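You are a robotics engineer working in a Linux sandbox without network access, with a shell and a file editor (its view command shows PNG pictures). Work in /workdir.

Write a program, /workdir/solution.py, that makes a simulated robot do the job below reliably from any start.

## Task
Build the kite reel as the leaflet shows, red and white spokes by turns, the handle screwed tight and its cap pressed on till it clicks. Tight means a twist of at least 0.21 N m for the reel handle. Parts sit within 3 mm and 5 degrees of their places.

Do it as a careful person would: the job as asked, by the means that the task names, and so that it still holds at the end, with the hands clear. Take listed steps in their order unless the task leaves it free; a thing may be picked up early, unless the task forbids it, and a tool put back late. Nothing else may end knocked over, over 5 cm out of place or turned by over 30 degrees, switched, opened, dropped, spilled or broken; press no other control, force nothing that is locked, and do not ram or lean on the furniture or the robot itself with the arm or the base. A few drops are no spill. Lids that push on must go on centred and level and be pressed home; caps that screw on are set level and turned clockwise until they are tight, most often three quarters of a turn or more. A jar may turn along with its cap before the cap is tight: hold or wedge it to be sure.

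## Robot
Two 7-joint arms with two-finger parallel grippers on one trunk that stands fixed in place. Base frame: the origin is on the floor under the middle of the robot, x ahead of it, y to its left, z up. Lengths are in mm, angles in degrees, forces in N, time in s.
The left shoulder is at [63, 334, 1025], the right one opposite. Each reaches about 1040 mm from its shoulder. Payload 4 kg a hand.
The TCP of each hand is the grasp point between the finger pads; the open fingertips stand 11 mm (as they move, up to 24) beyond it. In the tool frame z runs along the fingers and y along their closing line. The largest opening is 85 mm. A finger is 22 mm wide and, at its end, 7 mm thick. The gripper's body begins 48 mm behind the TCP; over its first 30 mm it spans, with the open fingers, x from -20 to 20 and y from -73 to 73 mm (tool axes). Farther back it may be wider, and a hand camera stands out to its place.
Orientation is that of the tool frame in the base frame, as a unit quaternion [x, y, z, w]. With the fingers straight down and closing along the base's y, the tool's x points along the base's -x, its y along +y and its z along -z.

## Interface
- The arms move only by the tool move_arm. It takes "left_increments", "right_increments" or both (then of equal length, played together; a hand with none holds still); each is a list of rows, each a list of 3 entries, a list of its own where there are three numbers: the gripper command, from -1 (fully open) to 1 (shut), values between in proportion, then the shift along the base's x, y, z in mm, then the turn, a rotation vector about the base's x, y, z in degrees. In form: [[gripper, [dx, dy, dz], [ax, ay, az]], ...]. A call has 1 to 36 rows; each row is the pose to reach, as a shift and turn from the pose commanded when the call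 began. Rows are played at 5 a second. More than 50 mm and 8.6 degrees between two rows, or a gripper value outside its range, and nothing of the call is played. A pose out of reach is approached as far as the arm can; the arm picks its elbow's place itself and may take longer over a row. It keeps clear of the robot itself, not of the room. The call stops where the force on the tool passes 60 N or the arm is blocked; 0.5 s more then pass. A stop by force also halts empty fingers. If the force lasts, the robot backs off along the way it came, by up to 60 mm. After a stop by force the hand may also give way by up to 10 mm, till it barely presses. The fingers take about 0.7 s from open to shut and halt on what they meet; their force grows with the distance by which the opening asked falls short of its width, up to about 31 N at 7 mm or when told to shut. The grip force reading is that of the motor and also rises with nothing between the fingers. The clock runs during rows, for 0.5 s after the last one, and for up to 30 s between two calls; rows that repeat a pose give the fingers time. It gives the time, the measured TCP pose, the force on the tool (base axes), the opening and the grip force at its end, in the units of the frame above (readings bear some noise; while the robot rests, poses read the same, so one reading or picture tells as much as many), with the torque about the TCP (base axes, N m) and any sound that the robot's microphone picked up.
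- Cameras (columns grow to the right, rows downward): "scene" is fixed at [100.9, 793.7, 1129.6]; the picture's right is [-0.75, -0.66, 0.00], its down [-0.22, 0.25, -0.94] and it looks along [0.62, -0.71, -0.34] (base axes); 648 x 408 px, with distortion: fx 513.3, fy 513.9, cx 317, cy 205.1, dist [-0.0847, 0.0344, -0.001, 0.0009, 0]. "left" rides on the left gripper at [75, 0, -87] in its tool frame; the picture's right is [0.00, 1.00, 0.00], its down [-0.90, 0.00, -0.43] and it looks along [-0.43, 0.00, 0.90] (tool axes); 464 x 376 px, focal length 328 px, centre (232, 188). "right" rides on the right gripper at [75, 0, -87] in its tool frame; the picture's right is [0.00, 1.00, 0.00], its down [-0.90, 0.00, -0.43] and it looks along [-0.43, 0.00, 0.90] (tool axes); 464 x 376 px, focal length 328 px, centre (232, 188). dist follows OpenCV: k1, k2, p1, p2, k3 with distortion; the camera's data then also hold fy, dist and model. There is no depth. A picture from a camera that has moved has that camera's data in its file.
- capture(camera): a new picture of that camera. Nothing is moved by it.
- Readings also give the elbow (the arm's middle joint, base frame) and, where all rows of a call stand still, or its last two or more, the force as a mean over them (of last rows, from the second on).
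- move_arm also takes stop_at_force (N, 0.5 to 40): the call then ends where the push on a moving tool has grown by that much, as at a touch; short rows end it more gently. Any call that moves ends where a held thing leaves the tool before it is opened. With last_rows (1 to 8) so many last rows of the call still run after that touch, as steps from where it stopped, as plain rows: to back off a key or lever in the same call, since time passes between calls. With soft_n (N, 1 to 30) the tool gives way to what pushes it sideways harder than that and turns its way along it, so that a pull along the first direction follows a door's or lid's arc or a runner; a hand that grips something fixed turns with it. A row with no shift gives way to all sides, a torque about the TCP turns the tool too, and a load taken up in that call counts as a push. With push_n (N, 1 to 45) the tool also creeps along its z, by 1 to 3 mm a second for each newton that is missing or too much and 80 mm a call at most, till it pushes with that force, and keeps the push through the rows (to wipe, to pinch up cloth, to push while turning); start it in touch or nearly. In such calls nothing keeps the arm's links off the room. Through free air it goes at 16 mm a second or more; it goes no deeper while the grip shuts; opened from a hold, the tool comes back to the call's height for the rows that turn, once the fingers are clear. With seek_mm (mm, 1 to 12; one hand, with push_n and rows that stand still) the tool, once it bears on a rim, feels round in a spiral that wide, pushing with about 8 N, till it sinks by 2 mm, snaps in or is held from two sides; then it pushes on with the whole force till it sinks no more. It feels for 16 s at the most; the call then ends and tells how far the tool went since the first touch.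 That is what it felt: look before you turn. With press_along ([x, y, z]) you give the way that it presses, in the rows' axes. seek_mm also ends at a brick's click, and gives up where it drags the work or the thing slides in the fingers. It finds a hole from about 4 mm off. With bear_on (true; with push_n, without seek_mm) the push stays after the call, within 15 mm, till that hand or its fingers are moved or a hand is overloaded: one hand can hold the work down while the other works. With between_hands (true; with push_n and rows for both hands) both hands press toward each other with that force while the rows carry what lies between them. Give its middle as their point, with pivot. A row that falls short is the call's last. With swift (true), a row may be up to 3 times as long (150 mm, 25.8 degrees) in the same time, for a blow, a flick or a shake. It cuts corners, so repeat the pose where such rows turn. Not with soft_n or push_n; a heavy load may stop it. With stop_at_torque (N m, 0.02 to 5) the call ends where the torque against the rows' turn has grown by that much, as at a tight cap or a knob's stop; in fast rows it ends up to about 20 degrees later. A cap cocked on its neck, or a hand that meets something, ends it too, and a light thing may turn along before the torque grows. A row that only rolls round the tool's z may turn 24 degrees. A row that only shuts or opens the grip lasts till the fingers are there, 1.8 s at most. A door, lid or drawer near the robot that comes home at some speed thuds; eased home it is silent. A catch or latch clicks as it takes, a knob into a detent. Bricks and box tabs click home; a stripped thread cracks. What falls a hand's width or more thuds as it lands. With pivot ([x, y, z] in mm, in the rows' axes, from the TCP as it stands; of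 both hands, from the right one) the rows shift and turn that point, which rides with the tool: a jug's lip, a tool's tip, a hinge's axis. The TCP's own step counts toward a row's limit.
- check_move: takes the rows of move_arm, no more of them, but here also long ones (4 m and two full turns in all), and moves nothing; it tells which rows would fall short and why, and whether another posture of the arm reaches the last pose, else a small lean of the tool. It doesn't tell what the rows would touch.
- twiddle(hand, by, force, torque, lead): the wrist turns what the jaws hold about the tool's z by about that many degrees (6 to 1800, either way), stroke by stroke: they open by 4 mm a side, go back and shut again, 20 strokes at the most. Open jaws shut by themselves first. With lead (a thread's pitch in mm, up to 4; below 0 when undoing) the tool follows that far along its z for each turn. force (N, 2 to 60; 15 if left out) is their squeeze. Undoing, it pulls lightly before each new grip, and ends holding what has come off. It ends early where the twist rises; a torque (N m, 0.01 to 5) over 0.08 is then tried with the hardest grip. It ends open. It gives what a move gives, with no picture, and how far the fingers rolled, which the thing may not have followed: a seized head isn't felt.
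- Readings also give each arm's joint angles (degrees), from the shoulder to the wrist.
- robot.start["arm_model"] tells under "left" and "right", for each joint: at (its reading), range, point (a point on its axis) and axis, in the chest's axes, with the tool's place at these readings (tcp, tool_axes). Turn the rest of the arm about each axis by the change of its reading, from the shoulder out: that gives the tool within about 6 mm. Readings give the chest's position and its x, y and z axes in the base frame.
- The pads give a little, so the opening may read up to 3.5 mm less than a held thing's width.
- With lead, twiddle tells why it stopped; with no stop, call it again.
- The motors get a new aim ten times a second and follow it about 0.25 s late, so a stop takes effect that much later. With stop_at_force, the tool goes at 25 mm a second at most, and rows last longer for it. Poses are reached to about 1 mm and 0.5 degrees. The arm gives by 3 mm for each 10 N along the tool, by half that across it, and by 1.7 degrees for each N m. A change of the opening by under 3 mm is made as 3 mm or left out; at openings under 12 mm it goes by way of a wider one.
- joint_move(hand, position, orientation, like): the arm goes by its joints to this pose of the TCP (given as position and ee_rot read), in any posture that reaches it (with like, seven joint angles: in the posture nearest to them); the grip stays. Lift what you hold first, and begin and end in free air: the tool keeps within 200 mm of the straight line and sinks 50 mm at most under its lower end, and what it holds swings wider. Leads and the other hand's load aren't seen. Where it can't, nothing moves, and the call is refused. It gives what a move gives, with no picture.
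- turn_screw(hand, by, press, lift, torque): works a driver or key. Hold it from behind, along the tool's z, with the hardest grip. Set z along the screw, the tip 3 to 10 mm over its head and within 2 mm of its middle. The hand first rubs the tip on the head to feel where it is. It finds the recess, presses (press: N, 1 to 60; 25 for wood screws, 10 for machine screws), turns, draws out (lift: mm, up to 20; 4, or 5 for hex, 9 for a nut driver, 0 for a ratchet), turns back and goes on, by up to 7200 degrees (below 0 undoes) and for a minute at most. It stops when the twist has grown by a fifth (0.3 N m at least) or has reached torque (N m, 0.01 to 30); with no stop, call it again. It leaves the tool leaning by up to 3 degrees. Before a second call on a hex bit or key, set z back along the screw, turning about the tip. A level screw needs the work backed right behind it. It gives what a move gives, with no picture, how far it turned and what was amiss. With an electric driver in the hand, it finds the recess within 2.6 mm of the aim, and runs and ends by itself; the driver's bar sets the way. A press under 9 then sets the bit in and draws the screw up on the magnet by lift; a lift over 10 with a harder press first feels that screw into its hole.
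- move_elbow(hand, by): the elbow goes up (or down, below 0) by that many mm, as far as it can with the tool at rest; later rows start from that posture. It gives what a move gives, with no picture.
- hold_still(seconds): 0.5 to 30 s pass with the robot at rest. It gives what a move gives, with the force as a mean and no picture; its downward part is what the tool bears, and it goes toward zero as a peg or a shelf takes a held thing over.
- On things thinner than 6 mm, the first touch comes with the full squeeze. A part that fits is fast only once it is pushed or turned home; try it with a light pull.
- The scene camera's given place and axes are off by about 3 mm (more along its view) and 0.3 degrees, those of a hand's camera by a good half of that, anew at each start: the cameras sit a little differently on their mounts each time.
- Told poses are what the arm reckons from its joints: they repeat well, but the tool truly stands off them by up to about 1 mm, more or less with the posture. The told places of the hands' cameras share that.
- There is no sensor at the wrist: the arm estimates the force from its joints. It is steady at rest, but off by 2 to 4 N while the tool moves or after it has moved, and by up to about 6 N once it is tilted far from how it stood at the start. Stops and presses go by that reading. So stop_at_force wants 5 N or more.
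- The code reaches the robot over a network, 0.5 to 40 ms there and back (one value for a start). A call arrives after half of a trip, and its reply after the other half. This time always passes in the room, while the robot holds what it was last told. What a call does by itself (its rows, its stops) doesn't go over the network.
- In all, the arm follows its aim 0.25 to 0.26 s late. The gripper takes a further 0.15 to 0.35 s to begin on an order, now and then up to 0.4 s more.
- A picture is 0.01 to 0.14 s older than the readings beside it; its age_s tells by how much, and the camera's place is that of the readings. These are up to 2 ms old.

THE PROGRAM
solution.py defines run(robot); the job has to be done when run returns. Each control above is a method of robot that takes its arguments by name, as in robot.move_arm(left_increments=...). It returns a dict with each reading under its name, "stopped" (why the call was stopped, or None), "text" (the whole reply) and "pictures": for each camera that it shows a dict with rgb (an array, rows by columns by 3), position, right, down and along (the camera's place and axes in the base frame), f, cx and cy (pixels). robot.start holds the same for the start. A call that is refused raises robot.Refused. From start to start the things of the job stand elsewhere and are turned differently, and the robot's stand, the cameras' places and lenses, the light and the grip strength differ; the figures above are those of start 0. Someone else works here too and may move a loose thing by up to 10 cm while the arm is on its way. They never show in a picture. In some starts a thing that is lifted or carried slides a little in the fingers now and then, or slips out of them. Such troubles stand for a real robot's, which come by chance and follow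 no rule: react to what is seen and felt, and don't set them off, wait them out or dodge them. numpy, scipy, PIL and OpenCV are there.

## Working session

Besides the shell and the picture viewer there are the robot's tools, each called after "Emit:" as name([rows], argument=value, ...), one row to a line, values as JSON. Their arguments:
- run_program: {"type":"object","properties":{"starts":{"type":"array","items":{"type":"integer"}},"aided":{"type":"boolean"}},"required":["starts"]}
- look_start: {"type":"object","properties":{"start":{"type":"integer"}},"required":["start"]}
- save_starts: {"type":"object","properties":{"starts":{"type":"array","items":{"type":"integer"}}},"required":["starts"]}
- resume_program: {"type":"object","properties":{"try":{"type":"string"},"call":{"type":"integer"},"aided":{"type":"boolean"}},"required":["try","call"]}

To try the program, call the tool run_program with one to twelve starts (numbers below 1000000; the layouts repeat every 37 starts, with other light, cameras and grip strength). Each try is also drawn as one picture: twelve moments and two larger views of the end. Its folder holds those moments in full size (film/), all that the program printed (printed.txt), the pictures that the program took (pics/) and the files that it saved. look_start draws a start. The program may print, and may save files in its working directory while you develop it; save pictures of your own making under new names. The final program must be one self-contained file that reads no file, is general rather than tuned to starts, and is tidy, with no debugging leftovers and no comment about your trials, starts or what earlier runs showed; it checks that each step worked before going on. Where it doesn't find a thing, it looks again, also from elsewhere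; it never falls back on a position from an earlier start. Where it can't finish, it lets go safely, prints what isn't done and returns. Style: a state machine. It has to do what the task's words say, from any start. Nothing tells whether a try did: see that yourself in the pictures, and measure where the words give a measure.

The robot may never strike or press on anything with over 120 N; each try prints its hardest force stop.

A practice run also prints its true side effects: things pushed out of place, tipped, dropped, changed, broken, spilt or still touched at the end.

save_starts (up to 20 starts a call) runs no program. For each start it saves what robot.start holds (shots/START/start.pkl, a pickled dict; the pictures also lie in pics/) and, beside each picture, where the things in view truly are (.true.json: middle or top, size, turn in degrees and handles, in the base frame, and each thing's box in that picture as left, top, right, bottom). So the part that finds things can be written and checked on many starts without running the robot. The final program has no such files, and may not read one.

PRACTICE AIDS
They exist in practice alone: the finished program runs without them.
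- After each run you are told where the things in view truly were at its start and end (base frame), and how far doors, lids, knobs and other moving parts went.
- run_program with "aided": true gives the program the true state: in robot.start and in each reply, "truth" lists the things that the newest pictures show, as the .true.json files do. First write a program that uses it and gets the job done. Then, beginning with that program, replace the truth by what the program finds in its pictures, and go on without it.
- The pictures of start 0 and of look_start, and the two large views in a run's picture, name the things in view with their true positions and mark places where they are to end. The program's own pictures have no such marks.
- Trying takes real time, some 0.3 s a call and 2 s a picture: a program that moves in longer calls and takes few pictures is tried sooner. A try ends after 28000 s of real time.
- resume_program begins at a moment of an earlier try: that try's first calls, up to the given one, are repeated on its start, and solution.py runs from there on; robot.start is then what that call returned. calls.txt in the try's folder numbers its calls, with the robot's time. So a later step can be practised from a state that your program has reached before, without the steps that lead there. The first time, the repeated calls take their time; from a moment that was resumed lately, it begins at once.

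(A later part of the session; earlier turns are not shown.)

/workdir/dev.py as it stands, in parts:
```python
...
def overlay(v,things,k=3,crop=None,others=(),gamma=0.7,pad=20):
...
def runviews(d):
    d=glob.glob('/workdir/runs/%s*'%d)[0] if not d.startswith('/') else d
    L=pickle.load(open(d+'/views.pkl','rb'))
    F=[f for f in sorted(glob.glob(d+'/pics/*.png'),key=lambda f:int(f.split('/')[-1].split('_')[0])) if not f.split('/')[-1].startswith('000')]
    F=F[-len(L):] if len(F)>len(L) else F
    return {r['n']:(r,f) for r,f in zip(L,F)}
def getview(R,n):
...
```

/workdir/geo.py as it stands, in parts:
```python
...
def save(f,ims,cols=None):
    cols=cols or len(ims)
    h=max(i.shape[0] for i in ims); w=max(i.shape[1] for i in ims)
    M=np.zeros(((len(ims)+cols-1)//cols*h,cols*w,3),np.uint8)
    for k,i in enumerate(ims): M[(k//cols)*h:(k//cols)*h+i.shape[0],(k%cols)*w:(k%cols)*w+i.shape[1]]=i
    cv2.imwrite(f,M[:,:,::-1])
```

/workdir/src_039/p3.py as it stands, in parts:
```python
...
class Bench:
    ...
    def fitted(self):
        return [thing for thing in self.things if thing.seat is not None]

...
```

```bash
cd /workdir && sed -n 305,500p src/p5.py
```

```text
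    def pick(self, arm, thing, grasp):
        """Takes the thing, which is looked at again from near by and between the fingers."""
        bench, shape, grip, away = self.bench, thing.shape, grasp.grip, grasp.away
        thing.pose, tool = grasp.pose, grasp.pose * grip
        if arm.gap < grasp.gap - 2 or arm.gap > grasp.gap + 3:
            arm.open_to(grasp.gap)
        starts = [tool.moved(away * distance) for distance in range(30, 130, 10)]
        obstacles = bench.obstacles()
        self.travel(arm, next((start for start in starts if arm.strain(start) < np.inf
                               and self.planner.is_clear(arm, start, obstacles)), starts[0]))
        view = arm.look()
        if not bench.follow(thing, view):
            thing.refute()
            self.spot(thing, [view])
            raise Fault(f'the {shape.name} was not where it had been seen')
        if flat_distance(thing.pose.p, grasp.pose.p) > 9:
            raise Fault(f'the {shape.name} has moved')
        tool = thing.pose * grip
        way_in = away * (arm.pose.p[2] - tool.p[2]) / away[2]
        arm.go(tool.moved(way_in))
        thing.bad_grips.append(tool.R)
        if arm.feel_to(tool, force=9.0):
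            if arm.pose.p[2] > tool.p[2] + 2.5:
                arm.go(tool.moved(way_in), 15.0)
                raise Fault(f'the fingers met something above the {shape.name}')
            arm.rise(1.5)
        found = bench.follow(thing, arm.look(), reach=6.0)
        miss = arm.pose.into((thing.pose * grip).p)
        if not found or abs(miss[0]) > 3.5 or abs(miss[1]) > 5:
            thing.lose()
            arm.go(tool.moved(way_in), 15.0)
            raise Fault(f'the {shape.name} is not between the fingers')
        if np.abs(miss[:2]).max() > 1.2:
            arm.go(Pose([*(thing.pose * grip).p[:2], arm.pose.p[2]], arm.pose.R))
        arm.shut()
        if abs(arm.gap - shape.width) > 3:
            thing.lose()
            arm.open_to(grasp.gap)
            arm.go(tool.moved(way_in), 15.0)
            raise Fault(f'the fingers did not close on the {shape.name}')
        hold = arm.pose.inverse() * thing.pose
        held_at = hold.out(UP * shape.grip_height)
        hold = hold.turned(turn_onto(hold.axis, hold.axis * [1, 0, 1]), held_at)
        thing.pose = arm.pose * hold.moved(held_at * [0, -1, 0])
        arm.take(thing)
        arm.heard_click = False
        if away[:2].any():
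            arm.go(arm.pose.moved(0.7 * way_in), 12.0)
        thing.bad_grips.clear()
        thing.false_finds.clear()

    def let_go(self, arm):
        arm.open_to(arm.load.shape.width + 14)

    def hand_pose(self, arm, goal, spins, lift):
        """The hand's pose that has its load at the goal. Once over that, the load keeps its spin."""
        load = arm.load.pose
        over = flat_distance(load.p, goal.p) < 20 and angle_between(load.axis, goal.axis) < 20
        for choice in ([arm.spin_at(goal)], spins) if over else (spins,):
            tool = self.planner.placing(arm, arm.load, arm.hold, goal, choice, lift)[1]
            if tool is not None:
                return tool
        raise Fault(f'no way to bring the {arm.load.shape.name} to its place')

    def put_down(self, arm, goal, spins=ANY_SPIN):
        thing = arm.load
        self.travel(arm, self.hand_pose(arm, goal, spins, 30))
        arm.measure_hold(arm.look())
        tool = self.hand_pose(arm, goal, spins, 30)
        self.travel(arm, tool)
        if not arm.feel_to(tool.moved(UP * 4)):
            arm.feel_to(tool.moved(UP * -9), force=7.0, step=1.5)
        miss = arm.pose.p[2] - tool.p[2]
        if miss > 10:
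            raise Fault(f'the {thing.shape.name} met something on its way down')
        self.let_go(arm)
        spot = np.array([*thing.middle[:2], self.bench.board_top])
        thing.pose, thing.views = resting_pose(thing.shape, thing.pose.R, spot), []
        self.bench.settle(thing)

    def set_aside(self, arm):
        """Puts the load down on a free place: upright if that can be done, and if need be with
        the fingertips touching down first."""
        thing = arm.load
        if thing is None:
            return
        attitudes = [np.eye(3), *map(lying_attitude, range(0, 360, 60)), thing.pose.R]
        for attitude, above in itertools.product(attitudes, (0, 9)):
            for _, goal in self.free_goals(thing, attitude):
                goal = goal.moved(UP * above)
                if self.planner.placing(arm, thing, arm.hold, goal, ANY_SPIN, 30)[1] is not None:
                    self.put_down(arm, goal)
                    return
        raise Fault(f'no place to put the {thing.shape.name} down')

    def set_down_here(self, arm):
        """Lowers the load straight down until it touches, and lets go of it."""
        if arm.load is not None:
            arm.feel_to(arm.pose.moved(UP * (self.bench.board_top - 15 - arm.load.skin[:, 2].min())))
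            self.let_go(arm)

    def free_goals(self, thing, attitude, reach=610.0, near=None):
        """A few (cost, pose) of free places for the thing, well in reach of the left hand."""
        shape = thing.shape
        lying = abs(attitude[2, 2]) < 0.5
        spots, room = self.bench.free_spots(thing, shape.size if lying else shape.radius)
        near = thing.middle if near is None else near
        wanted = 15 if shape.holes else 55
        far = np.linalg.norm(spots[:, :2] - self.left.shoulder[:2], axis=1) - reach
        costs = (0.6 * np.maximum(wanted - room, 0) + 0.25 * np.maximum(far, 0)
                 + 0.03 * np.linalg.norm(spots[:, :2] - near[:2], axis=1))
        costs[(room < 6) | (far > 75)] = np.inf
        goals = []
        while len(goals) < 4 and costs.min() < np.inf:
            best = spots[costs.argmin()]
            goals.append((costs.min(), resting_pose(shape, attitude, best)))
            costs[np.linalg.norm(spots - best, axis=1) < 45] = np.inf
        return goals

    def relay(self, thing):
        """Stands the thing up where the left hand can take it, or lays it down on the way to
        that. Tells whether there was a way."""
        upright = self.free_goals(thing, np.eye(3))
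        on_side = [goal for yaw in (120, 240, 180)
                   for goal in self.free_goals(thing, lying_attitude(yaw))]
        if thing.lean < 45 or thing.lean > 135 and thing.shape.two_way:
            choices = [(UPRIGHT_TILTS, upright, ANY_SPIN, False),
                       (UPRIGHT_TILTS + (38, -38, 50, -50), upright, ANY_SPIN, True)]
        elif thing.lean > 135:
            choices = [((135, -135), on_side, (0, 180), awkward) for awkward in (False, True)]
        else:
            choices = [(RAISING_TILTS, upright, ANY_SPIN, False),
                       (SIDE_TILTS, on_side, (0, 180), False),
                       (SIDE_TILTS + (130, -130, 50, -50), on_side, (0, 180), True)]
        arms = sorted((self.left, self.right), key=lambda arm: flat_distance(arm.shoulder, thing.middle))
        for (tilts, goals, spins, awkward), arm in itertools.product(choices, arms):
            plan = self.planner.plan(arm, thing, tilts, goals, spins, 40, awkward)
            if plan is not None:
                self.pick(arm, thing, plan[0])
                self.put_down(arm, plan[1], spins)
                return True
        return False

    def make_room(self, thing):
        """Moves a small loose part away from beside the thing. Tells whether there was one."""
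        gaps = {other: other.distances(thing.skin).min() for other in self.bench.known(thing)
                if other.seat is None and not other.shape.holes}
        return any(self.relay(other) for other in sorted(gaps, key=gaps.get) if gaps[other] < 45)

    def fetch(self, thing, goal, tilts, spins, lift):
        """Gets the thing into the left hand, held so that it can be brought to the goal."""
        arm = self.left
        self.set_aside(self.right)
        if (arm.load is thing and angle_between(arm.hold.axis, -UP) < np.abs(tilts).max() + 15
                and self.planner.placing(arm, thing, arm.hold, goal, spins, lift)[1] is not None):
            return
        self.set_aside(arm)
        for _ in range(6):
            self.locate(thing)
            plan = self.planner.plan(arm, thing, tilts, [(0.0, goal)], spins, lift)
            if plan is not None:
                self.pick(arm, thing, plan[0])
                return
            if not self.relay(thing) and not self.make_room(thing):
                thing.lose()
                raise Fault(f'no way to take the {thing.shape.name}', gravity=2)
        raise Fault(f'the {thing.shape.name} could not be brought into reach')

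    # ---- fitting parts

    def review(self):
        """Looks again how the load sits in the left hand and where the reel stands."""
        view = self.left.look()
        self.left.measure_hold(view)
        if self.bench.shows_reel(view):
            self.watch_reel(view)

    def line_up(self, seat, height, spins, drop=0.0):
        """Brings the load over its seat, by this height, and lines it up by pictures. Gives
        the pose of the hand with which it would be seated."""
        arm = self.left
        for _ in range(3):
            goal = (self.bench.base.pose * seat).moved(UP * drop)
            tool = self.hand_pose(arm, goal, spins, height - drop)
            self.travel(arm, tool.moved(UP * (height - drop)))
            self.review()
            tool = self.seated_hand(seat)
            if flat_distance(tool.p, arm.pose.p) < 8:
                break
        else:
            raise Fault(f'the {arm.load.shape.name} could not be lined up')
        if arm.pose.p[2] > tool.p[2] + height + 25:
            arm.go(Pose([*tool.p[:2], arm.pose.p[2]], tool.R))
            if arm.feel_to(tool.moved(UP * (height + 4))):
                raise Fault(f'the {arm.load.shape.name} met something above its place')
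            self.review()
```

```bash
cd /workdir && cat src/p3.py; cat build.sh; ls; ls runs/039_start227 | head -50
```

```text
# ---------------------------------------------------------------- what is where

class Fault(Exception):
    """A step went wrong in a way that another try may mend. A grave fault uses up several tries."""

    def __init__(self, what, gravity=1):
        super().__init__(what)
        self.gravity = gravity


class NotFound(Fault):
    """A loose part was not seen anywhere on the table."""


def level_attitude(R):
    """The attitude nearest to R that has its axis straight up or straight down."""
    return turn_onto(R[:, 2], UP * np.sign(R[2, 2])) @ R


def lying_attitude(yaw):
    return turn([0, 0, yaw]) @ turn([0, 90, 0])


class Bench:
    """The parts, and the board and the table that they lie on."""

    SURE = 0.42
    LIKELY = 0.3
    BOARD_HALF = np.array([170, 430])
    BOARD_THICKNESS = 9.0
    RACK_MIDDLE, RACK_HALF, RACK_HEIGHT = np.array([-35, 255]), np.array([16, 137]), 10.0

    def __init__(self):
        shapes = [BASE, DISC, *[RED_SPOKE] * 3, *[WHITE_SPOKE] * 3,
                  BEARING, CAP, HANDLE, HUB, COLLAR]
        self.things = [Thing(shape) for shape in shapes]
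        self.base, self.disc = self.things[:2]
        self.board_top = 744.0
        self.board = None

    def one(self, shape):
        return next(thing for thing in self.things if thing.shape is shape)

    def known(self, *but):
        return [thing for thing in self.things if thing.pose is not None and thing not in but]

    def fitted(self):
        return [thing for thing in self.things if thing.seat is not None]

    def obstacles(self, *but):
        """Points on all known parts but these, and on the rack's edge."""
        return np.concatenate([thing.hull for thing in self.known(*but)] + [self.rack_edge])

    @property
    def rack_edge(self):
        along = np.linspace(-1, 1, 60)
        outline = [(side, step) for side in (-1, 1) for step in along]
        outline += [(step, side) for side in (-1, 1) for step in along[::6]]
        points = self.board.out(np.pad(self.RACK_MIDDLE + self.RACK_HALF * outline, ((0, 0), (0, 1))))
        return points * [1, 1, 0] + UP * (self.board_top + self.RACK_HEIGHT - 2.2)

    def set_reel(self, pose):
        self.base.pose = Pose(pose.p, turn(UP * bearing_of(pose.R[:, 0])))
        for thing in self.fitted():
            thing.pose = self.base.pose * thing.seat

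    def beyond_board(self, points):
        """How far the points lie outside the board's outline; below 0 inside."""
        return (np.abs(self.board.into(points)[..., :2]) - self.BOARD_HALF).max(-1)

    def beyond_rack(self, points):
        local = self.board.into(points)[..., :2]
        return (np.abs(local - self.RACK_MIDDLE) - self.RACK_HALF).max(-1)

    def ground(self, points):
        """The height of the table, the board or the rack under the points."""
        return (self.board_top - self.BOARD_THICKNESS * (self.beyond_board(points) > 3)
                + self.RACK_HEIGHT * (self.beyond_rack(points) < 0))

    def place_board(self):
        """Takes the board's place from the spokes in its rack, and its height from the base."""
        spokes = np.array([thing.pose.p for thing in self.known()
                           if thing.shape in SPOKES and thing.lean < 15])
        if len(spokes) < 3 or self.base.pose is None:
            raise Fault('the rack of spokes or the disc with the axle was not found')
        slope = np.polyfit(spokes[:, 1], spokes[:, 0], 1)[0]
        ends = spokes[[spokes[:, 1].argmin(), spokes[:, 1].argmax()]]
        rack = Pose(ends.mean(0), turn([0, 0, -np.degrees(np.arctan(slope))]))
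        self.board = rack * Pose([*-self.RACK_MIDDLE, 0])
        if abs(self.base.pose.p[2] - self.board_top) > 7:
            self.board_top = self.base.pose.p[2]

    def shelves(self, thing):
        """(height, middle, radius) of the discs' faces and the rack, where a thing may land."""
        if self.board is None:
            return []
        discs = [disc for disc in self.known(thing) if disc.shape.holes and disc.lean < 3]
        return [(self.board_top + self.RACK_HEIGHT, self.board.out([*self.RACK_MIDDLE, 0]), 140.0),
                *((disc.pose.p[2] + disc.shape.holes[1], disc.middle, DISC.radius) for disc in discs)]

    def settle(self, thing):
        """Sets a thing that rests level, or nearly so, exactly on what bears it."""
        shape, pose = thing.shape, thing.pose
        levels = [self.board_top - self.BOARD_THICKNESS, self.board_top]
        beyond = self.beyond_board(thing.middle)
        if abs(beyond) > shape.radius + 4 or shape.holes:
            levels = [levels[int(beyond < 0)]]
        racked = (shape in SPOKES and abs(thing.lean - 90) > 85
                  and self.beyond_rack(thing.middle) < 0)
        if not shape.holes and not racked:
            levels += [level for level, middle, radius in self.shelves(thing)
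                       if flat_distance(thing.middle, middle) < radius
                       and (radius == DISC.radius or self.beyond_rack(thing.middle) < 0)]
        if abs(thing.lean - 90) < 5:
            attitude = turn_onto(pose.axis, pose.axis * [1, 1, 0]) @ pose.R
        elif min(thing.lean, 180 - thing.lean) < (5 if shape.size > 30 else 15):
            attitude = level_attitude(pose.R)
        else:
            return
        rests = [resting_pose(shape, attitude, np.array([*thing.middle[:2], level]))
                 for level in levels]
        misses = [abs(rest.out(shape.middle)[2] - thing.middle[2]) for rest in rests]
        if min(misses) < (13 if racked else 6):
            thing.pose = rests[int(np.argmin(misses))]

    def could_rest(self, model, thing):
        """Whether the thing could stay like the model: clear of the others, over the table, and
        either level or leaning on something."""
        if any(model.overlaps(other) for other in self.known(thing)):
            return False
        if self.board is None:
            return True
        size = model.shape.size
        return self.board.into(model.middle)[0] > -self.BOARD_HALF[0] - 45 and (
            size < 30 or abs(wrap(model.lean, 90)) < 12 or abs(self.beyond_board(model.middle)) < size
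            or model.distances(self.obstacles(thing)).min() < 6)

    def refine(self, thing, pose, views, first):
        """The score and pose of the best fit to the views, starting from a pose seen in one."""
        shape, others = thing.shape, self.known(thing)
        model = Thing(shape, pose)
        lying = abs(model.lean - 90) < 45
        lean = 8.0 if 4 < model.lean < 176 else 0.3 if shape.holes else 2.0
        model.pose = fit_pose([first], model, others, [4, 4, 1, lean, lean, lean], 5, False)
        ray = unit(first.camera.p - model.middle)
        starts = [(model.pose.moved(ray * rise / ray[2]), lean) for rise in (3, -6)]
        if self.board is not None and abs(self.beyond_board(model.middle)) < shape.size + 5:
            local = self.board.into(model.middle)[:2]
            side = int((np.abs(local) - self.BOARD_HALF).argmax())
            edge = np.cross(UP, self.board.R[:, side] * np.sign(local[side]))
            if not shape.holes and (lying or shape.height < 30):
                slope = turn(edge * (12 if lying else 22))
                starts.append((model.pose.turned(slope, model.middle), 6.0))
        if shape is CAP:
            starts += [(start * shape.flip, lean) for start, lean in starts]
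        fits = []
        for model.pose, lean in starts:
            model.pose = fit_pose(views, model, others, [4, 4, 3, lean, lean, lean], 5, False)
            if self.could_rest(model, thing):
                doubts = sum(flat_distance(model.middle, false) < 15 for false in thing.false_finds)
                fits.append((judge(views, model, others) - 0.2 * doubts, model.pose))
        return max(fits, key=lambda fit: fit[0], default=(0.0, pose))

    def attitudes(self, shape, kind):
        """The attitudes of a part that rests as usual, has fallen over, or leans on something."""
        if kind == 'leaning':
            leans = (10, 25, 45) if shape.holes else (20, 45, 70)
            return [turn([0, 0, yaw]) @ turn([0, lean, 0]) for lean in leans
                    for yaw in range(0, 360, 15 if shape.size * lean > 1000 else 30)]
        if (kind == 'usual') != (shape is HANDLE):
            return [np.eye(3)]
        if shape.holes:
            return []
        period, step = 180 if shape.two_way else 360, 7.5 if shape.height > 30 else 15
        return [lying_attitude(yaw) for yaw in np.arange(0, period, step)]

    def find(self, things, views, kind='usual'):
        """Looks for these things, all of one shape, in the views and notes those it finds."""
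        shape = things[0].shape
        attitudes = self.attitudes(shape, kind)
        step = 4.0 if len(attitudes) > 1 else 2.0
        places = [(self.board_top - 3, None, np.inf)]
        if shape is not BASE:
            places += [shelf for shelf in self.shelves(things[0]) if shelf[2] == DISC.radius]
        hits = sorted(((score, pose, view) for view in views for place in places
                       for score, pose in sweep(view, shape, attitudes, step, *place)),
                      key=lambda hit: -hit[0])
        tried, fits = [], []
        for _, pose, view in hits:
            model = Thing(shape, pose)
            if any(model.overlaps(other) for other in self.known(*things) + tried):
                continue
            tried.append(model)
            same_hand = [other for other in views if other.side == view.side]
            fits.append((*self.refine(things[0], pose, same_hand, view), same_hand))
            if len(tried) > len(things) + 3:
                break
        missing = list(things)
        for score, pose, same_hand in sorted(fits, key=lambda fit: -fit[0]):
            model = Thing(shape, pose)
            taken = any(model.overlaps(thing) for thing in things if thing not in missing)
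            if missing and score > self.SURE and not taken:
                thing = missing.pop(0)
                thing.pose, thing.views = pose, same_hand
                if shape.holes:
                    thing.pose = fit_spin(same_hand, thing, self.known(thing))
                if self.board is not None:
                    self.settle(thing)
        return not missing

    def find_discs(self, views, kind='usual'):
        """The two discs look alike: each is the one whose middle fits it better."""
        for thing, rival in ((self.base, DISC), (self.disc, BASE)):
            if thing.pose is None and self.find([thing], views, kind):
                swapped = thing.pose * Pose(UP * (thing.shape.holes[1] - rival.holes[1]))
                if judge(thing.views, Thing(rival, swapped), []) > judge(thing.views, thing, []):
                    thing.pose = None

    def follow(self, thing, view, reach=8.0):
        """Updates a loose thing from a new view; tells whether it is about where it was."""
        others = self.known(thing)
        if view.sees(thing.skin, others).mean() < 0.2:
            return True
        level = min(thing.lean, 180 - thing.lean) < 1
        lean, spin = (0.1, 1.0) if level else (2.0, 8.0)
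        model = Thing(thing.shape, thing.pose)
        rivals = [Thing(CAP, thing.pose * CAP.flip)] if level and thing.shape is CAP else []
        for each, span in itertools.product([model, *rivals], (reach, 3.0)):
            each.pose = fit_pose([view], each, others, [5, 5, 0.3, lean, lean, spin], span)
        bars = [self.LIKELY] + [judge([view], rival, others) for rival in rivals]
        if judge([view], model, others) < max(bars):
            return False
        stayed = flat_distance(model.middle, thing.middle) < 5
        thing.views = [old for old in thing.views if stayed and old.side == view.side][-3:] + [view]
        if not level and len(thing.views) > 1:
            model.pose = fit_pose(thing.views, model, others, [2, 2, 2, 4, 4, 4], 3.0)
            self.settle(model)
            model.pose = fit_pose([view], model, others, [2, 2, 0.1, 0.1, 0.1, 2], 3.0)
        thing.pose = model.pose
        return True

    @property
    def deck(self):
        """The reel's upper disc."""
        return self.disc if self.disc.seat else self.base

    def shows_reel(self, view):
        """Whether enough of the upper disc should be in the view to tell the reel's place."""
        circle = ring(SPOKE_CIRCLE, self.deck.shape.holes[1] + 1, np.arange(24) * np.pi / 12)
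        return view.sees(self.deck.pose.out(circle), self.known(self.deck)).mean() > 0.2

    def follow_reel(self, view, reach=8.0):
        """Updates the reel from a new view; tells whether it is about where it was."""
        before, deck = self.base.pose, self.deck
        reel = [self.base, *self.fitted()]
        loose = self.known(*reel)
        level = [0.05, 0.05]
        self.set_reel(fit_motion([view], [deck], self.known(deck), [6, 6, 0.5, *level, 0.1], reach,
                                 holes=False) * before)
        filled = [round(bearing_of(thing.seat.p) / 60) % 6 for thing in self.fitted()
                  if thing.seat.p[:2].any() and deck is self.base]
        centred = [thing for thing in self.fitted() if thing is not deck and not thing.seat.p[:2].any()]
        if angle_between(view.camera.p - deck.middle, UP) < 58:
            spun = fit_spin([view], deck, loose + centred, filled)
            self.set_reel(spun * deck.pose.inverse() * self.base.pose)
        self.set_reel(fit_motion([view], reel, loose, [2, 2, 0.7, *level, 1.5], 3.0) * self.base.pose)
        if judge([view], deck, self.known(deck)) < self.SURE:
            self.set_reel(before)
            return False
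        return True

    def search_reel(self, view, radius):
        """Looks for the reel within this radius of where it was; tells whether it was found."""
        deck, before = self.deck, self.base.pose
        hits = sweep(view, deck.shape, [np.eye(3)], 2.5, deck.pose.p[2], deck.middle, radius)
        rival = None if self.disc.seat or self.disc.pose is None else self.disc.middle
        shifts = [(pose.p - deck.pose.p) * [1, 1, 0]
                  for _, pose in sorted(hits, key=lambda hit: -hit[0])
                  if rival is None or flat_distance(pose.p, rival) > 40]
        for shift in shifts[:3]:
            self.set_reel(before.moved(shift))
            if self.follow_reel(view):
                return True
        self.set_reel(before)
        return False

    def free_spots(self, thing, radius):
        """Places on the board, and how much room a thing of this radius has at each."""
        xs, ys = (np.arange(-half + 32, half - 31, 12.0) for half in self.BOARD_HALF)
        spots = self.board.out(np.stack(np.meshgrid(xs, ys, [0]), -1).reshape(-1, 3))
        spots[:, 2] = self.board_top
        room = self.beyond_rack(spots)
        for other in self.known(thing):
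            if other.middle[2] - other.shape.size < self.board_top + 100:
                apart = np.linalg.norm(spots[:, None, :2] - other.skin[::3, :2], axis=-1)
                room = np.minimum(room, apart.min(1))
        return spots, room - radius
cd /workdir; if [ "$1" = final ]; then cat src/p[0-9].py > solution.py; else (cat src/p[0-9].py; sed "s/@INJ@/$1/" devhook.py) > solution.py; fi; python3 -c "exec(open('solution.py').read())"
base.py
bexp.sh
build.sh
cal0.pkl
chk.py
dev.py
devhook.py
e1.py
ed.py
exp.py
exp1.py
exphook.py
geo.py
last.sh
lay.py
lay2.py
m1.txt
m2.txt
mock.py
mont.py
pics
refine.py
resume.txt
runs
shots
solution.py
spots.py
src
src_033
src_034pre
src_035
src_036
src_039
start0
t.py
t1.py
t2.py
t3.py
t4.py
t5.py
t6.py
t7.py
t8.py
tab.py
tab2.py
v
calls.txt
film
film.png
log.txt
pics
printed.txt
solution.py
state_0.pkl
state_104.pkl
state_131.pkl
state_205.pkl
state_274.pkl
state_43.pkl
state_64.pkl
state_84.pkl
views.pkl
```

```bash
cd /workdir && cat devhook.py; cat dev.py; cat runs/039_start227/printed.txt | cut -c1-200; wc runs/039_start227/log.txt
```

```text
# ======== development logging (not part of the final program)
import pickle as _pk, time as _tm, traceback as _tb
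np.set_printoptions(precision=1,suppress=True,linewidth=220)
_print=print; _LOG=[]; _OUT=[]
def print(*a):
    t=' '.join(map(str,a))
    if not _LOG: _LOG.append(open('log.txt','w'))
    _LOG[0].write(t+'\n'); _LOG[0].flush()
    if t.startswith('   INJ'): _OUT.append('INJ '+t.split(' of ')[1].split(' at ')[0])
    elif not t.startswith((' ','==')): _OUT.append(t.split(': ')[-1].replace('the ','')[:46])
_SH={'reel disc with axle':BASE,'reel hub':HUB,'drilled reel disc':DISC,'ball bearing':BEARING,'brass collar':COLLAR,'red spoke':RED_SPOKE,'white spoke':WHITE_SPOKE,'reel handle':HANDLE,'handle cap':CAP}
_S=dict(truth=[],calls=0,clock=0,views=[],job=None)
class _R:
    def __init__(s,r): s.r=r; s.start=r.start; s.Refused=r.Refused
    def __getattr__(s,n):
        f=getattr(s.r,n)
        def g(**k):
            _S['calls']+=1
            r=_inject(f,k) if n=='move_arm' and _S.get('drop') else f(**k)
            if r.get('truth'): _S['truth']=r['truth']
            _S['clock']=r.get('clock',_S['clock'])
            t=_S['text']=r['text']
            if 'heard' in t: print('      #%d'%_S['calls'],[l for l in t.split('\n') if 'heard' in l])
            if r.get('stopped') and 'as much as was asked' not in r['stopped'] and 'amount asked' not in r['stopped']: print('      #%d'%_S['calls'],r['stopped'][:150])
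            if n=='check_move' and 'short' in t: print('      #%d'%_S['calls'],t[:200])
            if n=='joint_move' and _S['calls']>14: print('      #%d joint_move'%_S['calls'])
            return r
        return g
_INJ=dict(@INJ@)
def _inject(f,k):
    arm,share=_S.pop('drop'); key=arm.side+'_increments'; rows=k[key]; i=min(1+int(share*min(len(rows),15)),len(rows)-1)
    o=1-2*min(arm.gap+12,85)/85.3
    rows=[[1.0 if n<i else o,*r[1:]] for n,r in enumerate((rows+rows[-1:]*3)[:min(i+4,36)])]
    f(**{key:rows}); r=f(**{key:[[1.0,[0,0,0],[0,0,0]]]*2}); _S['calls']+=1
    print('   INJECTED drop of',arm.load.shape.name,'at',r[arm.side+'_position'],'row',i)
    r['stopped']='the held thing left the tool'
    return r
_PL=Arm.play
def _pl(s,poses):
    if s.load is not None and len(poses)>4 and s.load.shape is not BASE:
        rng=_S.setdefault('rng',np.random.default_rng(int(abs(s.pose.p.sum())*1000)))
        name=s.load.shape.name.split()[-1]; cnt=_S.setdefault('cnt',{})
        if cnt.get(name,0)<_INJ.get(name,(0,0))[1] and rng.random()<_INJ[name][0] and flat_distance(poses[-1].p,s.pose.p)>25:
            cnt[name]=cnt.get(name,0)+1; _S['drop']=(s,rng.random()*0.75)
    _PL(s,poses)
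Arm.play=_pl
def _err(t):
    L=[x for x in _S['truth'] if _SH.get(x['name']) is t.shape]
    if t.pose is None: return 'lost'
    if not L: return t.middle
    x=min(L,key=lambda x:np.linalg.norm(np.array(x['centre'])-t.middle))
    return 'err%s lean %.1f/%s'%(t.middle-x['centre'],t.lean,x['tilt'])+(' spin %.1f'%wrap(bearing_of(t.pose.R[:,0])-x['yaw'],60) if t.shape.holes else '')
def _wrap(cls,name,after=None,before=None):
    f=getattr(cls,name)
    def g(s,*a,**k):
        if before: print('   #%d'%_S['calls'],name,before(s,*a,**k))
        r=f(s,*a,**k)
        if after:
            m=after(s,r,*a,**k)
            if m is not None: print('   #%d'%_S['calls'],name,m)
        return r
    setattr(cls,name,g)
def _look(s,v):
    j=_S['job']
    _S['views'].append(dict(n=_S['calls'],side=s.side,tool=(s.pose.p,s.pose.R),gap=s.gap,mount=(s.mount_error.p,s.mount_error.R),truth=_S['truth'],load=s.load and j.bench.things.index(s.load),
        things=[None if t.pose is None else (t.pose.p,t.pose.R) for t in j.bench.things],seats=[t.seat is not None for t in j.bench.things],board=j.bench.board and (j.bench.board.p,j.bench.board.R)))
_wrap(Arm,'look',_look)
_wrap(Job,'calibrate',lambda s,r,arm,d:'%s %s %s %s'%(arm.side,arm.mount_error.p,np.round(turn_of(arm.mount_error.R),2).tolist(),_err(d)))
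_wrap(Job,'study',lambda s,r,t:'%s %s'%(t.shape.name,_err(t)) if t.pose is None or t.shape in (CAP,HANDLE,HUB) or t.lean>3 else None)
_wrap(Job,'pick',lambda s,r,arm,t,*a:'%s %s at %s tilt %.0f J7 %.0f gap %.1f hold %s %s'%(arm.side,t.shape.name,arm.pose.p,angle_between(arm.pose.axis,-UP),arm.joints[6],arm.gap,arm.hold.p,_err(t)))
_MH=Arm.measure_hold
def _mh(s,v):
    h=s.hold; j0=_J([v],s.load,[]); _MH(s,v)
    print('   #%d measure_hold judge %.2f -> %.2f turn %.1f hold %s %s'%(_S['calls'],j0,_J([v],s.load,[]),angle_between(h.axis,s.hold.axis),s.hold.p,_err(s.load)))
Arm.measure_hold=_mh
_wrap(Job,'seated_hand',lambda s,r,seat:_S.update(seated=r))
_wrap(Bench,'follow_reel',lambda s,r,v:'%s %.2f %s %.1f %s'%(r,_S['j'],s.base.pose.p,bearing_of(s.base.pose.R[:,0]),_err(s.base)))
_wrap(Job,'insert',lambda s,r,*a,**k:'depth %.1f F %s'%(s.left.pose.p[2]-_S['seated'].p[2],s.left.force))
_wrap(Job,'put_down',lambda s,r,arm,g,*a:'%s %s'%(arm.pose.p,g.p))
_wrap(Job,'seat_miss',lambda s,r,t,*a:'%s %.2f %.1f'%(t.shape.name,_S['j'],r))
_wrap(Job,'handle_height',lambda s,r:'%.1f %.1f free %.2f '%(*r,s.left.torque[2])+str([(x['yaw'],x['centre']) for x in _S['truth'] if x['name'] in('reel handle','reel disc with axle')]))
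_J=judge
def judge(*a):
    _S['j']=_J(*a); return _S['j']
_wrap(Bench,'follow',lambda s,r,t,v,**k:'%s %.2f %s'%(t.shape.name,_S['j'],_err(t)) if _S['j']<0.5 or not r else None)
_wrap(Job,'spot',lambda s,r,t,v:'%s %s'%(t.shape.name,_err(t)))
_wrap(Arm,'twist',lambda s,r,*a:'%s %s J7 %.0f T %.2f'%(a,r,s.joints[6],s.torque[2]))
_wrap(Job,'grip_handle',lambda s,r:'J7 %.0f grip %s'%(s.left.joints[6],re.search(r'left_gripper_force: *([-\d.]+)',_S['text']).group(1)) if s.state=='handle tight' else None)
_CA=Arm.check_arrival
def _ca(s,g):
    try: _CA(s,g)
    except Fault:
        print('      #%d at'%_S['calls'],s.pose.p,'goal',g.p,'ang %.1f'%np.linalg.norm(turn_of(s.pose.R@g.R.T)),s.joints,s.posture(g)[0]); raise
Arm.check_arrival=_ca
_wrap(Job,'travel',lambda s,r,arm,g,**k:'%s %s want %s'%(arm.side,arm.joints,arm.posture(arm.pose)[0]) if abs(arm.joints[4])>90 or arm.joints[5]<20 or abs(arm.joints[2])>80 or abs(arm.joints[6])>150 else None)
_wrap(Arm,'stay',lambda s,r,*a,**k:'%s %s F %s'%(k,s.pose.p,s.force) if k else None)
_wrap(Job,'hold_reel',lambda s,r,t:'%s F %s'%(s.right.pose.p,s.right.force))
def _P(p): return None if p is None else (p.p,p.R)
def _Q(p): return None if p is None else Pose(*p)
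def _save(j,n):
    b=j.bench
    d=dict(clock=_S['clock'],where=j.left.pose.p,state=n,calls=_S['calls'],start=_S['start'],things=[(_P(t.pose),_P(t.seat),t.last_seen) for t in b.things],board=_P(b.board),top=b.board_top,
      arms=[(_P(a.mount_error),a.command,a.load and b.things.index(a.load),_P(a.hold)) for a in (j.left,j.right)],truth=_S['truth'])
    _pk.dump(d,open('state_%d.pkl'%_S['calls'],'wb'))
def run(robot):
    t0=_tm.time(); r=_R(robot); d=None
    if robot.start['clock']>0:
        import glob
        L=[_pk.load(open(f,'rb')) for f in open('/workdir/resume.txt').read().split()]
        d=min(L,key=lambda d:abs(d.get('clock',0)-robot.start['clock'])+np.linalg.norm(np.subtract(d.get('where',robot.start['left_position']),robot.start['left_position'])))
        r.start={**d['start'],**robot.start}; _S['calls']=d['calls']; _S['truth']=d['truth']
    _S['start']={k:v for k,v in r.start.items() if k not in('pictures','truth')}
    j=_S['job']=Job(r)
    if d:
        b=j.bench; j.state=d['state']; b.board=_Q(d['board']); b.board_top=d['top']
        for t,(p,s,l) in zip(b.things,d['things']): t.pose,t.seat,t.last_seen=_Q(p),_Q(s),l
        if b.base.pose is not None: b.set_reel(b.base.pose)
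        for a,(m,c,l,h) in zip((j.left,j.right),d['arms']): a.mount_error,a.command,a.load,a.hold=_Q(m),c,None if l is None else b.things[l],_Q(h)
    for n,f in list(j.steps.items()):
        def g(n=n,f=f):
            print('== %s #%d t=%.0f real=%.0f'%(n,_S['calls'],_S['clock'],_tm.time()-t0))
            _pk.dump(_S['views'],open('views.pkl','wb')); _save(j,n)
            try: return f()
            except (Fault,robot.Refused): raise
            except Exception: print(_tb.format_exc()); raise
        j.steps[n]=g
    try: j.run()
    except Exception: print(_tb.format_exc())
    print('end #%d t=%.0f real=%.0f'%(_S['calls'],_S['clock'],_tm.time()-t0))
    _print('; '.join('%s%s'%(k,' x%d'%n if n>1 else '') for k,n in ((k,len(list(g))) for k,g in itertools.groupby(_OUT)))[-600:])
    _pk.dump(_S['views'],open('views.pkl','wb'))
import pickle,json,glob,sys,time
import numpy as np, cv2
np.set_printoptions(precision=2,suppress=True,linewidth=200)
exec(''.join(open(f).read() for f in sorted(glob.glob('/workdir/src/p[0-9].py'))))
from geo import save
CAM_IN_TOOL=Pose([75,0,-87],Rotation.from_matrix(np.array([[0,1,0],[-0.9034,0,-0.4288],[-0.4288,0,0.9034]]).T).as_matrix())
def loadview(f,gap=85,err=Pose([0,0,0])):
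    p=json.load(open(f[:-4]+'.json')); p['rgb']=cv2.imread(f)[:,:,::-1].copy()
    v=View(p,'left' if 'left' in f else 'right',None,gap,err); v.tool=v.told*CAM_IN_TOOL.inverse(); v.raw=p['rgb']; return v
def overlay(v,things,k=3,crop=None,others=(),gamma=0.7,pad=20):
    im=cv2.resize((255*(v.raw/255.)**gamma).astype(np.uint8),None,fx=k,fy=k,interpolation=cv2.INTER_CUBIC)
    allp=[]
    for t in things:
        pts,n=v.outline(t,[o for o in list(things)+list(others) if o is not t])
        px=v.project(t.pose.out(pts)); allp.append(px)
        for q in px: cv2.circle(im,tuple(np.round((q+.5)*k-.5).astype(int)),1 if k>1 else 0,(0,255,0),-1)
    if crop:
        px=np.concatenate(allp)
        if len(px)==0: return im[:10,:10]
        c=(px.min(0)+px.max(0))/2*k; x0=int(np.clip(c[0]-crop/2,0,max(0,im.shape[1]-crop))); y0=int(np.clip(c[1]-crop/2,0,max(0,im.shape[0]-crop)))
        im=im[y0:y0+crop,x0:x0+crop]
    return im
SH={'reel disc with axle':BASE,'reel hub':HUB,'drilled reel disc':DISC,'ball bearing':BEARING,'brass collar':COLLAR,'red spoke':RED_SPOKE,'white spoke':WHITE_SPOKE,'reel handle':HANDLE,'handle cap':CAP}
def resid(views,t,others=()):
    out={}
    for v in views:
        pts,n,e=v.outline(t,others,spacing=2)
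        if len(pts)==0: continue
        o,s=v.edge_peaks(v.project(t.pose.out(pts)),n,3)
        w=s*np.exp(-.5*(o/1.5)**2); k=w.argmax(1); i=np.arange(len(k))
        # sign: radial outward
        rad=pts.copy(); rad[:,2]=0
        hole=e==-1
        if hole.any():
            a=np.round(np.arctan2(rad[hole,1],rad[hole,0])/(np.pi/3))*np.pi/3; rad[hole]-=ring(62.,0.,a)
        rad=unit(rad)
        dr=((v.project(t.pose.out(pts+.1*rad))-v.project(t.pose.out(pts)))*n).sum(1)/.1
        dz=((v.project(t.pose.out(pts+.1*UP))-v.project(t.pose.out(pts)))*n).sum(1)/.1
        for ee in np.unique(e):
            m=e==ee; out.setdefault(ee,[]).append(np.c_[dr[m],dz[m],o[i,k][m],w[i,k][m]])
    for ee in sorted(out):
        d=np.concatenate(out[ee]); A=d[:,:2]*d[:,3:]; b=d[:,2]*d[:,3]
        if ee%2 and ee>0: A[:,1]=0
        x=np.linalg.solve(A.T@A+np.eye(2)*2,A.T@b)
        print('  ', 'holes' if ee<0 else (('side' if ee%2 else 'ring'),tuple(t.shape.corners[ee//2].tolist())),len(d),'str %.2f'%d[:,3].mean(),'dr,dz',x)
def dataset(pat='runs/0[12][09]_start1*/data.pkl'):
    for f in sorted(glob.glob(pat)):
        D=pickle.load(open(f,'rb')); V=[]; T={}
        for d in D:
            v=View(d['pic'],d['hand'],Pose(d['pos'],Rotation.from_quat(d['rot']).as_matrix()),d['gap'],Pose([0,0,0])); v.raw=d['pic']['rgb']; v.hand=d['hand']; V.append(v)
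            for t in d['truth'] or []:
                if t['name'] in SH: T[(t['name'],round(t['centre'][1]/24) if 'spoke' in t['name'] else 0)]=t
        yield f.split('/')[1],V,list(T.values())
def truething(t):
    s=SH[t['name']]; c=np.array(t['centre'])
    if t['tilt']<3: return Thing(s,Pose([c[0],c[1],t['foot_top_z'][0]],turn([0,0,t['yaw']])))
    R=turn([0,0,t['yaw']])@turn([0,t['tilt'],0])
    return Thing(s,Pose(c-R@s.middle,R))
def runviews(d):
    d=glob.glob('/workdir/runs/%s*'%d)[0] if not d.startswith('/') else d
    L=pickle.load(open(d+'/views.pkl','rb'))
    F=[f for f in sorted(glob.glob(d+'/pics/*.png'),key=lambda f:int(f.split('/')[-1].split('_')[0])) if not f.split('/')[-1].startswith('000')]
    F=F[-len(L):] if len(F)>len(L) else F
    return {r['n']:(r,f) for r,f in zip(L,F)}
def getview(R,n):
    r,f=R[n]
    p=json.load(open(f[:-4]+'.json')); p['rgb']=cv2.imread(f)[:,:,::-1].copy()
    v=View(p,r['side'],Pose(*r['tool']),r['gap'],Pose(*r['mount'])); v.raw=p['rgb']
    b=Bench(); b.board=r['board'] and Pose(*r['board'])
    for t,q in zip(b.things,r['things']): t.pose=q and Pose(*q)
    for t,s in zip(b.things,r['seats']):
        if s: t.seat=b.base.pose.inverse()*t.pose
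    v.rec=r
    return v,b
red spoke does not sit in its place; red spoke was not found x3; red spoke 3, white spoke 1, white spoke 2, whi; end #350 t=673 real=1318
  86  792 4643 runs/039_start227/log.txt
```

```bash
cd /workdir && grep -n "STATE\|state" runs/039_start227/log.txt | head -30; sed -n 1,5p runs/039_start227/log.txt | cut -c1-200
```

```text
== survey #0 t=0 real=0
   #30 calibrate right [0.7 0.  2.7] [-0.2, 0.05, -0.02] [614.5 -88.4 756.8]
   #43 calibrate left [0.6 0.7 0. ] [-0.36, 0.01, -0.01] [644.3 113.1 819.1]
== disc with axle #43 t=90 real=208
== hub #43 t=90 real=208
```

```bash
cd /workdir && sed -n 18,62p runs/039_start227/log.txt | cut -c1-200; sed -n 104,135p runs/039_start227/calls.txt | cut -c1-200
```

```text
   #81 insert depth -2.6 F [1.1 1.8 3.6]
   #84 follow_reel True 0.92 [643.2 112.8 750.4] -29.5 [643.2 112.8 818.9]
   #84 seat_miss red spoke 0.72 0.1
== red spoke 2 #84 t=156 real=388
   #93 pick left red spoke at [653.4 342.1 821. ] tilt 0 J7 -71 gap 17.3 hold [ 0.7 -0.  76.1] [653.6 342.2 787.1]
   #96 measure_hold judge 0.53 -> 0.53 turn 0.0 hold [ 0.7 -0.  76.1] [642.6 174.8 820.1]
   #96 follow_reel True 0.73 [644.1 112.  750.4] -28.8 [644.1 112.  818.9]
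   #101 insert depth 4.0 F [-0.5  2.3  1.8]
   #104 follow_reel True 0.90 [642.9 112.9 751. ] -29.5 [642.9 112.9 819.5]
   #104 seat_miss red spoke 0.79 -0.4
== red spoke 3 #104 t=184 real=447
   #114 pick left red spoke at [651.7 485.5 820.9] tilt 0 J7 -56 gap 17.3 hold [ 0.3  0.  76. ] [652.  485.5 787.2]
   #118 measure_hold judge 0.32 -> 0.32 turn 0.0 hold [ 0.3  0.  76. ] [588.8  81.5 820.1]
   #118 follow_reel True 0.71 [644.3 112.7 750.6] -28.9 [644.3 112.7 819.1]
   #126 insert depth 3.9 F [-2.   3.3 10.2]
      #128 ['heard: thud, thud']
   #129 follow_reel True 0.89 [643.1 112.6 750.6] -29.5 [643.1 112.6 819.1]
   #129 seat_miss red spoke 0.01 inf
   #131 follow_reel True 0.84 [642.6 113.1 750.9] -29.5 [642.6 113.1 819.4]
   #131 seat_miss red spoke 0.02 inf
red spoke 3: the red spoke does not sit in its place
== red spoke 3 #131 t=223 real=521
   #133 follow_reel True 0.91 [643.1 112.8 750.9] -29.5 [643.1 112.8 819.4]
   #133 seat_miss red spoke 0.01 inf
   #135 follow_reel True 0.84 [642.8 113.  750.8] -29.6 [642.8 113.  819.3]
   #135 seat_miss red spoke 0.02 inf
   #140 spot red spoke lost
   #160 spot red spoke lost
   #178 spot red spoke lost
   #195 spot red spoke [694.9  68.1 810. ]
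   #201 spot red spoke lost
   #201 study red spoke lost
   #203 follow_reel True 0.91 [643.1 112.8 750.6] -29.4 [643.1 112.8 819.1]
   #203 seat_miss red spoke 0.01 inf
   #205 follow_reel True 0.81 [642.8 113.2 751. ] -29.6 [642.8 113.2 819.5]
   #205 seat_miss red spoke 0.02 inf
red spoke 3: the red spoke was not found
== red spoke 3 #205 t=377 real=792
   #207 follow_reel True 0.89 [643.2 112.9 750.8] -29.5 [643.2 112.9 819.3]
   #207 seat_miss red spoke 0.01 inf
   #209 follow_reel True 0.80 [642.7 112.9 750.9] -29.6 [642.7 112.9 819.4]
   #209 seat_miss red spoke 0.02 inf
   #214 spot red spoke lost
   #234 spot red spoke lost
   #252 spot red spoke lost
104 184.1 s capture
105 186.2 s move_arm
106 186.2 s check_move
107 189.2 s move_arm
108 192.1 s move_arm
109 192.1 s capture
110 193.1 s move_arm
111 195.6 s move_arm
112 195.7 s capture
113 196.7 s move_arm
114 198.2 s move_arm
115 199.1 s check_move
116 202.9 s move_arm
117 206.4 s move_arm
118 206.4 s capture
119 207.7 s move_arm
120 208.7 s move_arm
121 209.6 s move_arm
122 210.6 s move_arm
123 211.5 s move_arm
124 213.2 s move_arm
125 214.0 s move_arm
126 215.3 s move_arm
127 217.1 s move_arm
128 220.0 s move_arm
129 220.0 s capture
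130 222.6 s move_arm
131 222.6 s capture
132 225.1 s move_arm
133 225.1 s capture
134 227.6 s move_arm
135 227.6 s capture
```

```bash
cd /workdir && cat runs/039_start232/log.txt | cut -c1-200 | head -120
```

```text
== survey #0 t=0 real=0
   #30 calibrate right [-1.5 -1.4 -3.1] [-0.1, -0.05, -0.04] [ 697.8 -126.8  756.7]
   #43 calibrate left [-1.7  0.2  0.3] [-0.1, 0.03, 0.0] [631.4 109.8 812.5]
== disc with axle #43 t=90 real=197
== hub #43 t=90 real=197
   #43 study hub [577.3 290.  776.6]
   #51 pick left hub at [576.8 289.7 814.5] tilt 0 J7 -41 gap 29.7 hold [ 0.6 -0.  69.9] [577.5 289.6 777.2]
   #53 measure_hold judge 0.62 -> 0.62 turn 0.0 hold [ 0.6 -0.  69.9] [631.9 109.9 925. ]
   #53 follow_reel False 0.00 [631.4 109.8 744. ] -29.4 [631.4 109.8 812.5]
   #53 follow_reel True 0.88 [695.3 109.8 744.1] -29.3 [695.3 109.8 812.6]
hub: the reel has been moved
== hub #53 t=106 real=245
== disc with axle #53 t=106 real=245
   #55 measure_hold judge 0.56 -> 0.56 turn 0.0 hold [ 0.6 -0.  69.9] [542.7 142.4 792.8]
   #59 put_down [542.7 142.6 814.8] [543.1 142.4 744. ]
   #66 pick left disc with axle at [695.2 109.8 842.2] tilt 0 J7 -23 gap 9.7 hold [-0.5  0.  98. ] [694.7 110.  812.7]
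   #68 measure_hold judge 0.79 -> 0.79 turn 0.0 hold [-0.5  0.  98. ] [592.3  34.7 821.5]
   #72 put_down [593.   34.7 842.3] [592.7  35.2 744.4]
   #74 follow_reel True 0.88 [592.8  35.  744. ] -29.0 [592.8  35.  812.5]
== disc with axle #74 t=139 real=340
== hub #74 t=139 real=340
   #79 study hub [543.2 143.  776.6]
   #86 pick left hub at [543.6 143.6 813.9] tilt 0 J7 -42 gap 29.7 hold [ 0.2  0.  69.3] [543.9 143.6 777.2]
   #88 measure_hold judge 0.63 -> 0.63 turn 0.0 hold [ 0.2  0.  69.3] [592.4  34.9 925.6]
   #88 follow_reel True 1.00 [593.   35.1 744.2] -29.0 [593.   35.1 812.7]
   #96 insert depth 9.2 F [-0.3  0.5  1.2]
   #99 follow_reel True 0.79 [592.5  35.3 744. ] -29.0 [592.5  35.3 812.5]
   #99 seat_miss hub 0.91 1.6
== red spoke 1 #99 t=177 real=418
   #106 pick left red spoke at [643.2 292.2 821.6] tilt 0 J7 9 gap 17.2 hold [-0.3 -0.  77.9] [643.1 292.5 786. ]
   #109 measure_hold judge 0.34 -> 0.34 turn 0.0 hold [-0.3 -0.  77.9] [647.3   5.8 813.9]
   #109 follow_reel True 0.67 [591.9  35.4 743.6] -29.7 [591.9  35.4 812.1]
   #117 insert depth -0.1 F [-0.4  1.   4.6]
   #120 follow_reel True 0.85 [592.5  35.1 744.1] -29.3 [592.5  35.1 812.6]
   #120 seat_miss red spoke 0.66 -0.2
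== red spoke 2 #120 t=208 real=478
   #127 pick left red spoke at [643.3 340.2 820.9] tilt 0 J7 13 gap 17.2 hold [-0.9  0.  77. ] [642.7 340.7 786.1]
   #129 measure_hold judge 0.34 -> 0.34 turn 0.0 hold [-0.9  0.  77. ] [591.6  96.7 812.9]
   #129 follow_reel True 0.83 [592.4  35.1 744.4] -28.6 [592.4  35.1 812.9]
   #133 insert depth -0.7 F [2.1 0.5 2.2]
   #136 follow_reel True 0.82 [592.5  35.3 744.1] -29.2 [592.5  35.3 812.6]
   #136 seat_miss red spoke 0.73 -0.8
== red spoke 3 #136 t=234 real=527
   #146 pick left red spoke at [641.1 483.4 821.1] tilt 0 J7 -52 gap 17.2 hold [-0.1  0.  77.9] [641.2 483.4 785.5]
   #149 measure_hold judge 0.39 -> 0.39 turn 0.0 hold [-0.1  0.  77.9] [539.1   3.5 813.4]
   #149 follow_reel True 0.88 [592.2  35.1 744.4] -29.4 [592.2  35.1 812.9]
   #155 insert depth -1.4 F [ 1.3 -1.   1.4]
   #158 follow_reel True 0.84 [592.9  35.3 743.7] -29.1 [592.9  35.3 812.2]
   #158 seat_miss red spoke 0.75 -1.1
== white spoke 1 #158 t=271 real=596
   #164 follow white spoke 0.42 [644.2 244.6 786.2]
   #165 pick left white spoke at [644.5 244.5 821.1] tilt 0 J7 -21 gap 17.2 hold [-0.2  0.  77.2] [644.1 244.5 786.2]
   #167 measure_hold judge 0.14 -> 0.32 turn 0.3 hold [ 1.7 -0.1 76.4] [647.3  66.5 813.4]
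   #167 follow_reel True 0.66 [592.5  34.9 743.6] -29.2 [592.5  34.9 812.1]
   #175 insert depth 1.0 F [ 0.9 -2.5  3.5]
   #178 follow_reel True 0.85 [592.5  35.  743.7] -29.1 [592.5  35.  812.2]
   #178 seat_miss white spoke 0.84 0.1
== white spoke 2 #178 t=298 real=668
   #182 follow white spoke 0.45 [642.6 388.4 786.1]
   #185 follow white spoke 0.42 [642.4 388.1 785.8]
   #186 pick left white spoke at [642.1 389.2 820.3] tilt 0 J7 -60 gap 17.2 hold [-0.8  0.  76.7] [641.8 388.7 785.8]
   #190 measure_hold judge 0.10 -> 0.31 turn 4.4 hold [ 6.1 -2.6 77.1] [542.5  63.6 815.4]
   #190 follow_reel False 0.05 [592.5  35.  743.7] -29.1 [592.5  35.  812.2]
   #190 follow_reel True 0.86 [592.5   0.5 743.8] -14.9 [592.5   0.5 812.3]
white spoke 2: the reel has been moved
== white spoke 2 #190 t=317 real=714
   #192 measure_hold judge 0.09 -> 0.09 turn 0.0 hold [ 6.1 -2.6 77.1] [533.2  18.  813.3]
   #192 follow_reel False 0.03 [592.5   0.5 743.8] -14.9 [592.5   0.5 812.3]
   #192 follow_reel True 0.79 [585.6 -16.5 743.5] -3.1 [585.6 -16.5 812. ]
white spoke 2: the reel has been moved
== white spoke 2 #192 t=319 real=729
   #194 measure_hold judge 0.08 -> 0.08 turn 0.0 hold [ 6.1 -2.6 77.1] [523.6 -13.2 812.8]
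   #194 follow_reel True 0.76 [585.9 -16.2 744. ] -3.1 [585.9 -16.2 812.5]
      #198 at [520.6 -11.6 830. ] goal [522.8 -13.5 840.3] ang 0.7 [ 14.   60.3 -50.2  68.   41.2  73.9 -28.5] [36.4 49.7  0.  68.2 -1.4 66.1 -2.5]
white spoke 2: the left arm did not get to [523. -13. 840.] 
== white spoke 2 #198 t=325 real=768
   #200 measure_hold judge 0.11 -> 0.11 turn 0.0 hold [ 6.1 -2.6 77.1] [523.9 -10.1 809.5]
   #200 follow_reel False 0.06 [585.9 -16.2 744. ] -3.1 [585.9 -16.2 812.5]
white spoke 2: the reel is not to be seen
   #208 follow_reel True 0.92 [558.2 -22.  743.4] -17.1 [558.2 -22.  811.9]
== white spoke 2 #208 t=346 real=823
   #213 measure_hold judge 0.06 -> 0.06 turn 0.0 hold [ 6.1 -2.6 77.1] [498.5  -3.3 813. ]
   #213 follow_reel True 0.74 [556.7 -21.7 744.1] -16.9 [556.7 -21.7 812.6]
   #218 insert depth -2.1 F [ 1.2 -0.5  0.9]
      #219 ['heard: thud, thud']
   #221 follow_reel True 0.84 [557.  -21.8 744.1] -16.9 [557.  -21.8 812.6]
   #221 seat_miss white spoke 0.04 inf
   #223 follow_reel True 0.84 [557.5 -21.8 744.4] -16.9 [557.5 -21.8 812.9]
   #223 seat_miss white spoke 0.13 inf
white spoke 2: the white spoke does not sit in its place
== white spoke 2 #223 t=373 real=876
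   #225 follow_reel True 0.83 [557.  -21.8 744.1] -16.9 [557.  -21.8 812.6]
   #225 seat_miss white spoke 0.05 inf
   #227 follow_reel True 0.83 [557.4 -21.5 744.2] -16.9 [557.4 -21.5 812.7]
   #227 seat_miss white spoke 0.13 inf
   #235 spot white spoke lost
   #255 spot white spoke lost
   #273 spot white spoke [594.1 386.5 776.1]
   #278 spot white spoke [481.6 274.3 741. ]
   #278 study white spoke [481.6 274.3 741. ]
   #281 travel left [  33.8   60.    -5.2   81.5   39.5   83.  -154.7] want [  37.3   59.8    0.    81.4   35.6   81.3 -152.3]
   #282 follow white spoke 0.21 [481.6 274.3 741. ]
   #282 spot white spoke lost
white spoke 2: the white spoke was not where it had been seen
== white spoke 2 #284 t=550 real=1206
   #291 spot white spoke [578.7 367.2 775.2]
   #296 spot white spoke [483.9 325.1 753.1]
   #296 study white spoke [483.9 325.1 753.1]
   #300 follow white spoke 0.07 [483.9 325.1 753.1]
   #300 spot white spoke lost
white spoke 2: the white spoke was not where it had been seen
== white spoke 2 #302 t=594 real=1292
   #308 spot white spoke lost
   #328 spot white spoke lost
   #346 spot white spoke [594.5 389.4 776.3]
   #351 spot white spoke lost
   #351 study white spoke lost
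   #371 spot white spoke lost
   #374 follow_reel True 0.87 [557.  -21.6 743.9] -16.9 [557.  -21.6 812.4]
   #374 seat_miss white spoke 0.06 inf
```

```bash
cd /workdir && cat > t9.py <<'E'
from dev import *
run=sys.argv[1]; ns=[int(a) for a in sys.argv[2:]]
R=runviews(run); ims=[]
for n in ns:
    v,b=getview(R,n)
    load=v.rec['load']
    things=[b.things[load]] if load is not None else []
    things+=[b.base]+[t for t in b.fitted()]
    im=overlay(v,[t for t in things if t.pose is not None],k=2)
    cv2.putText(im,str(n),(10,30),0,1,(255,255,0),2); ims.append(im)
save('v/a.png',ims,2)
E
python3 t9.py 039_start227 96 112 118 129
```

```text
(no output)
```

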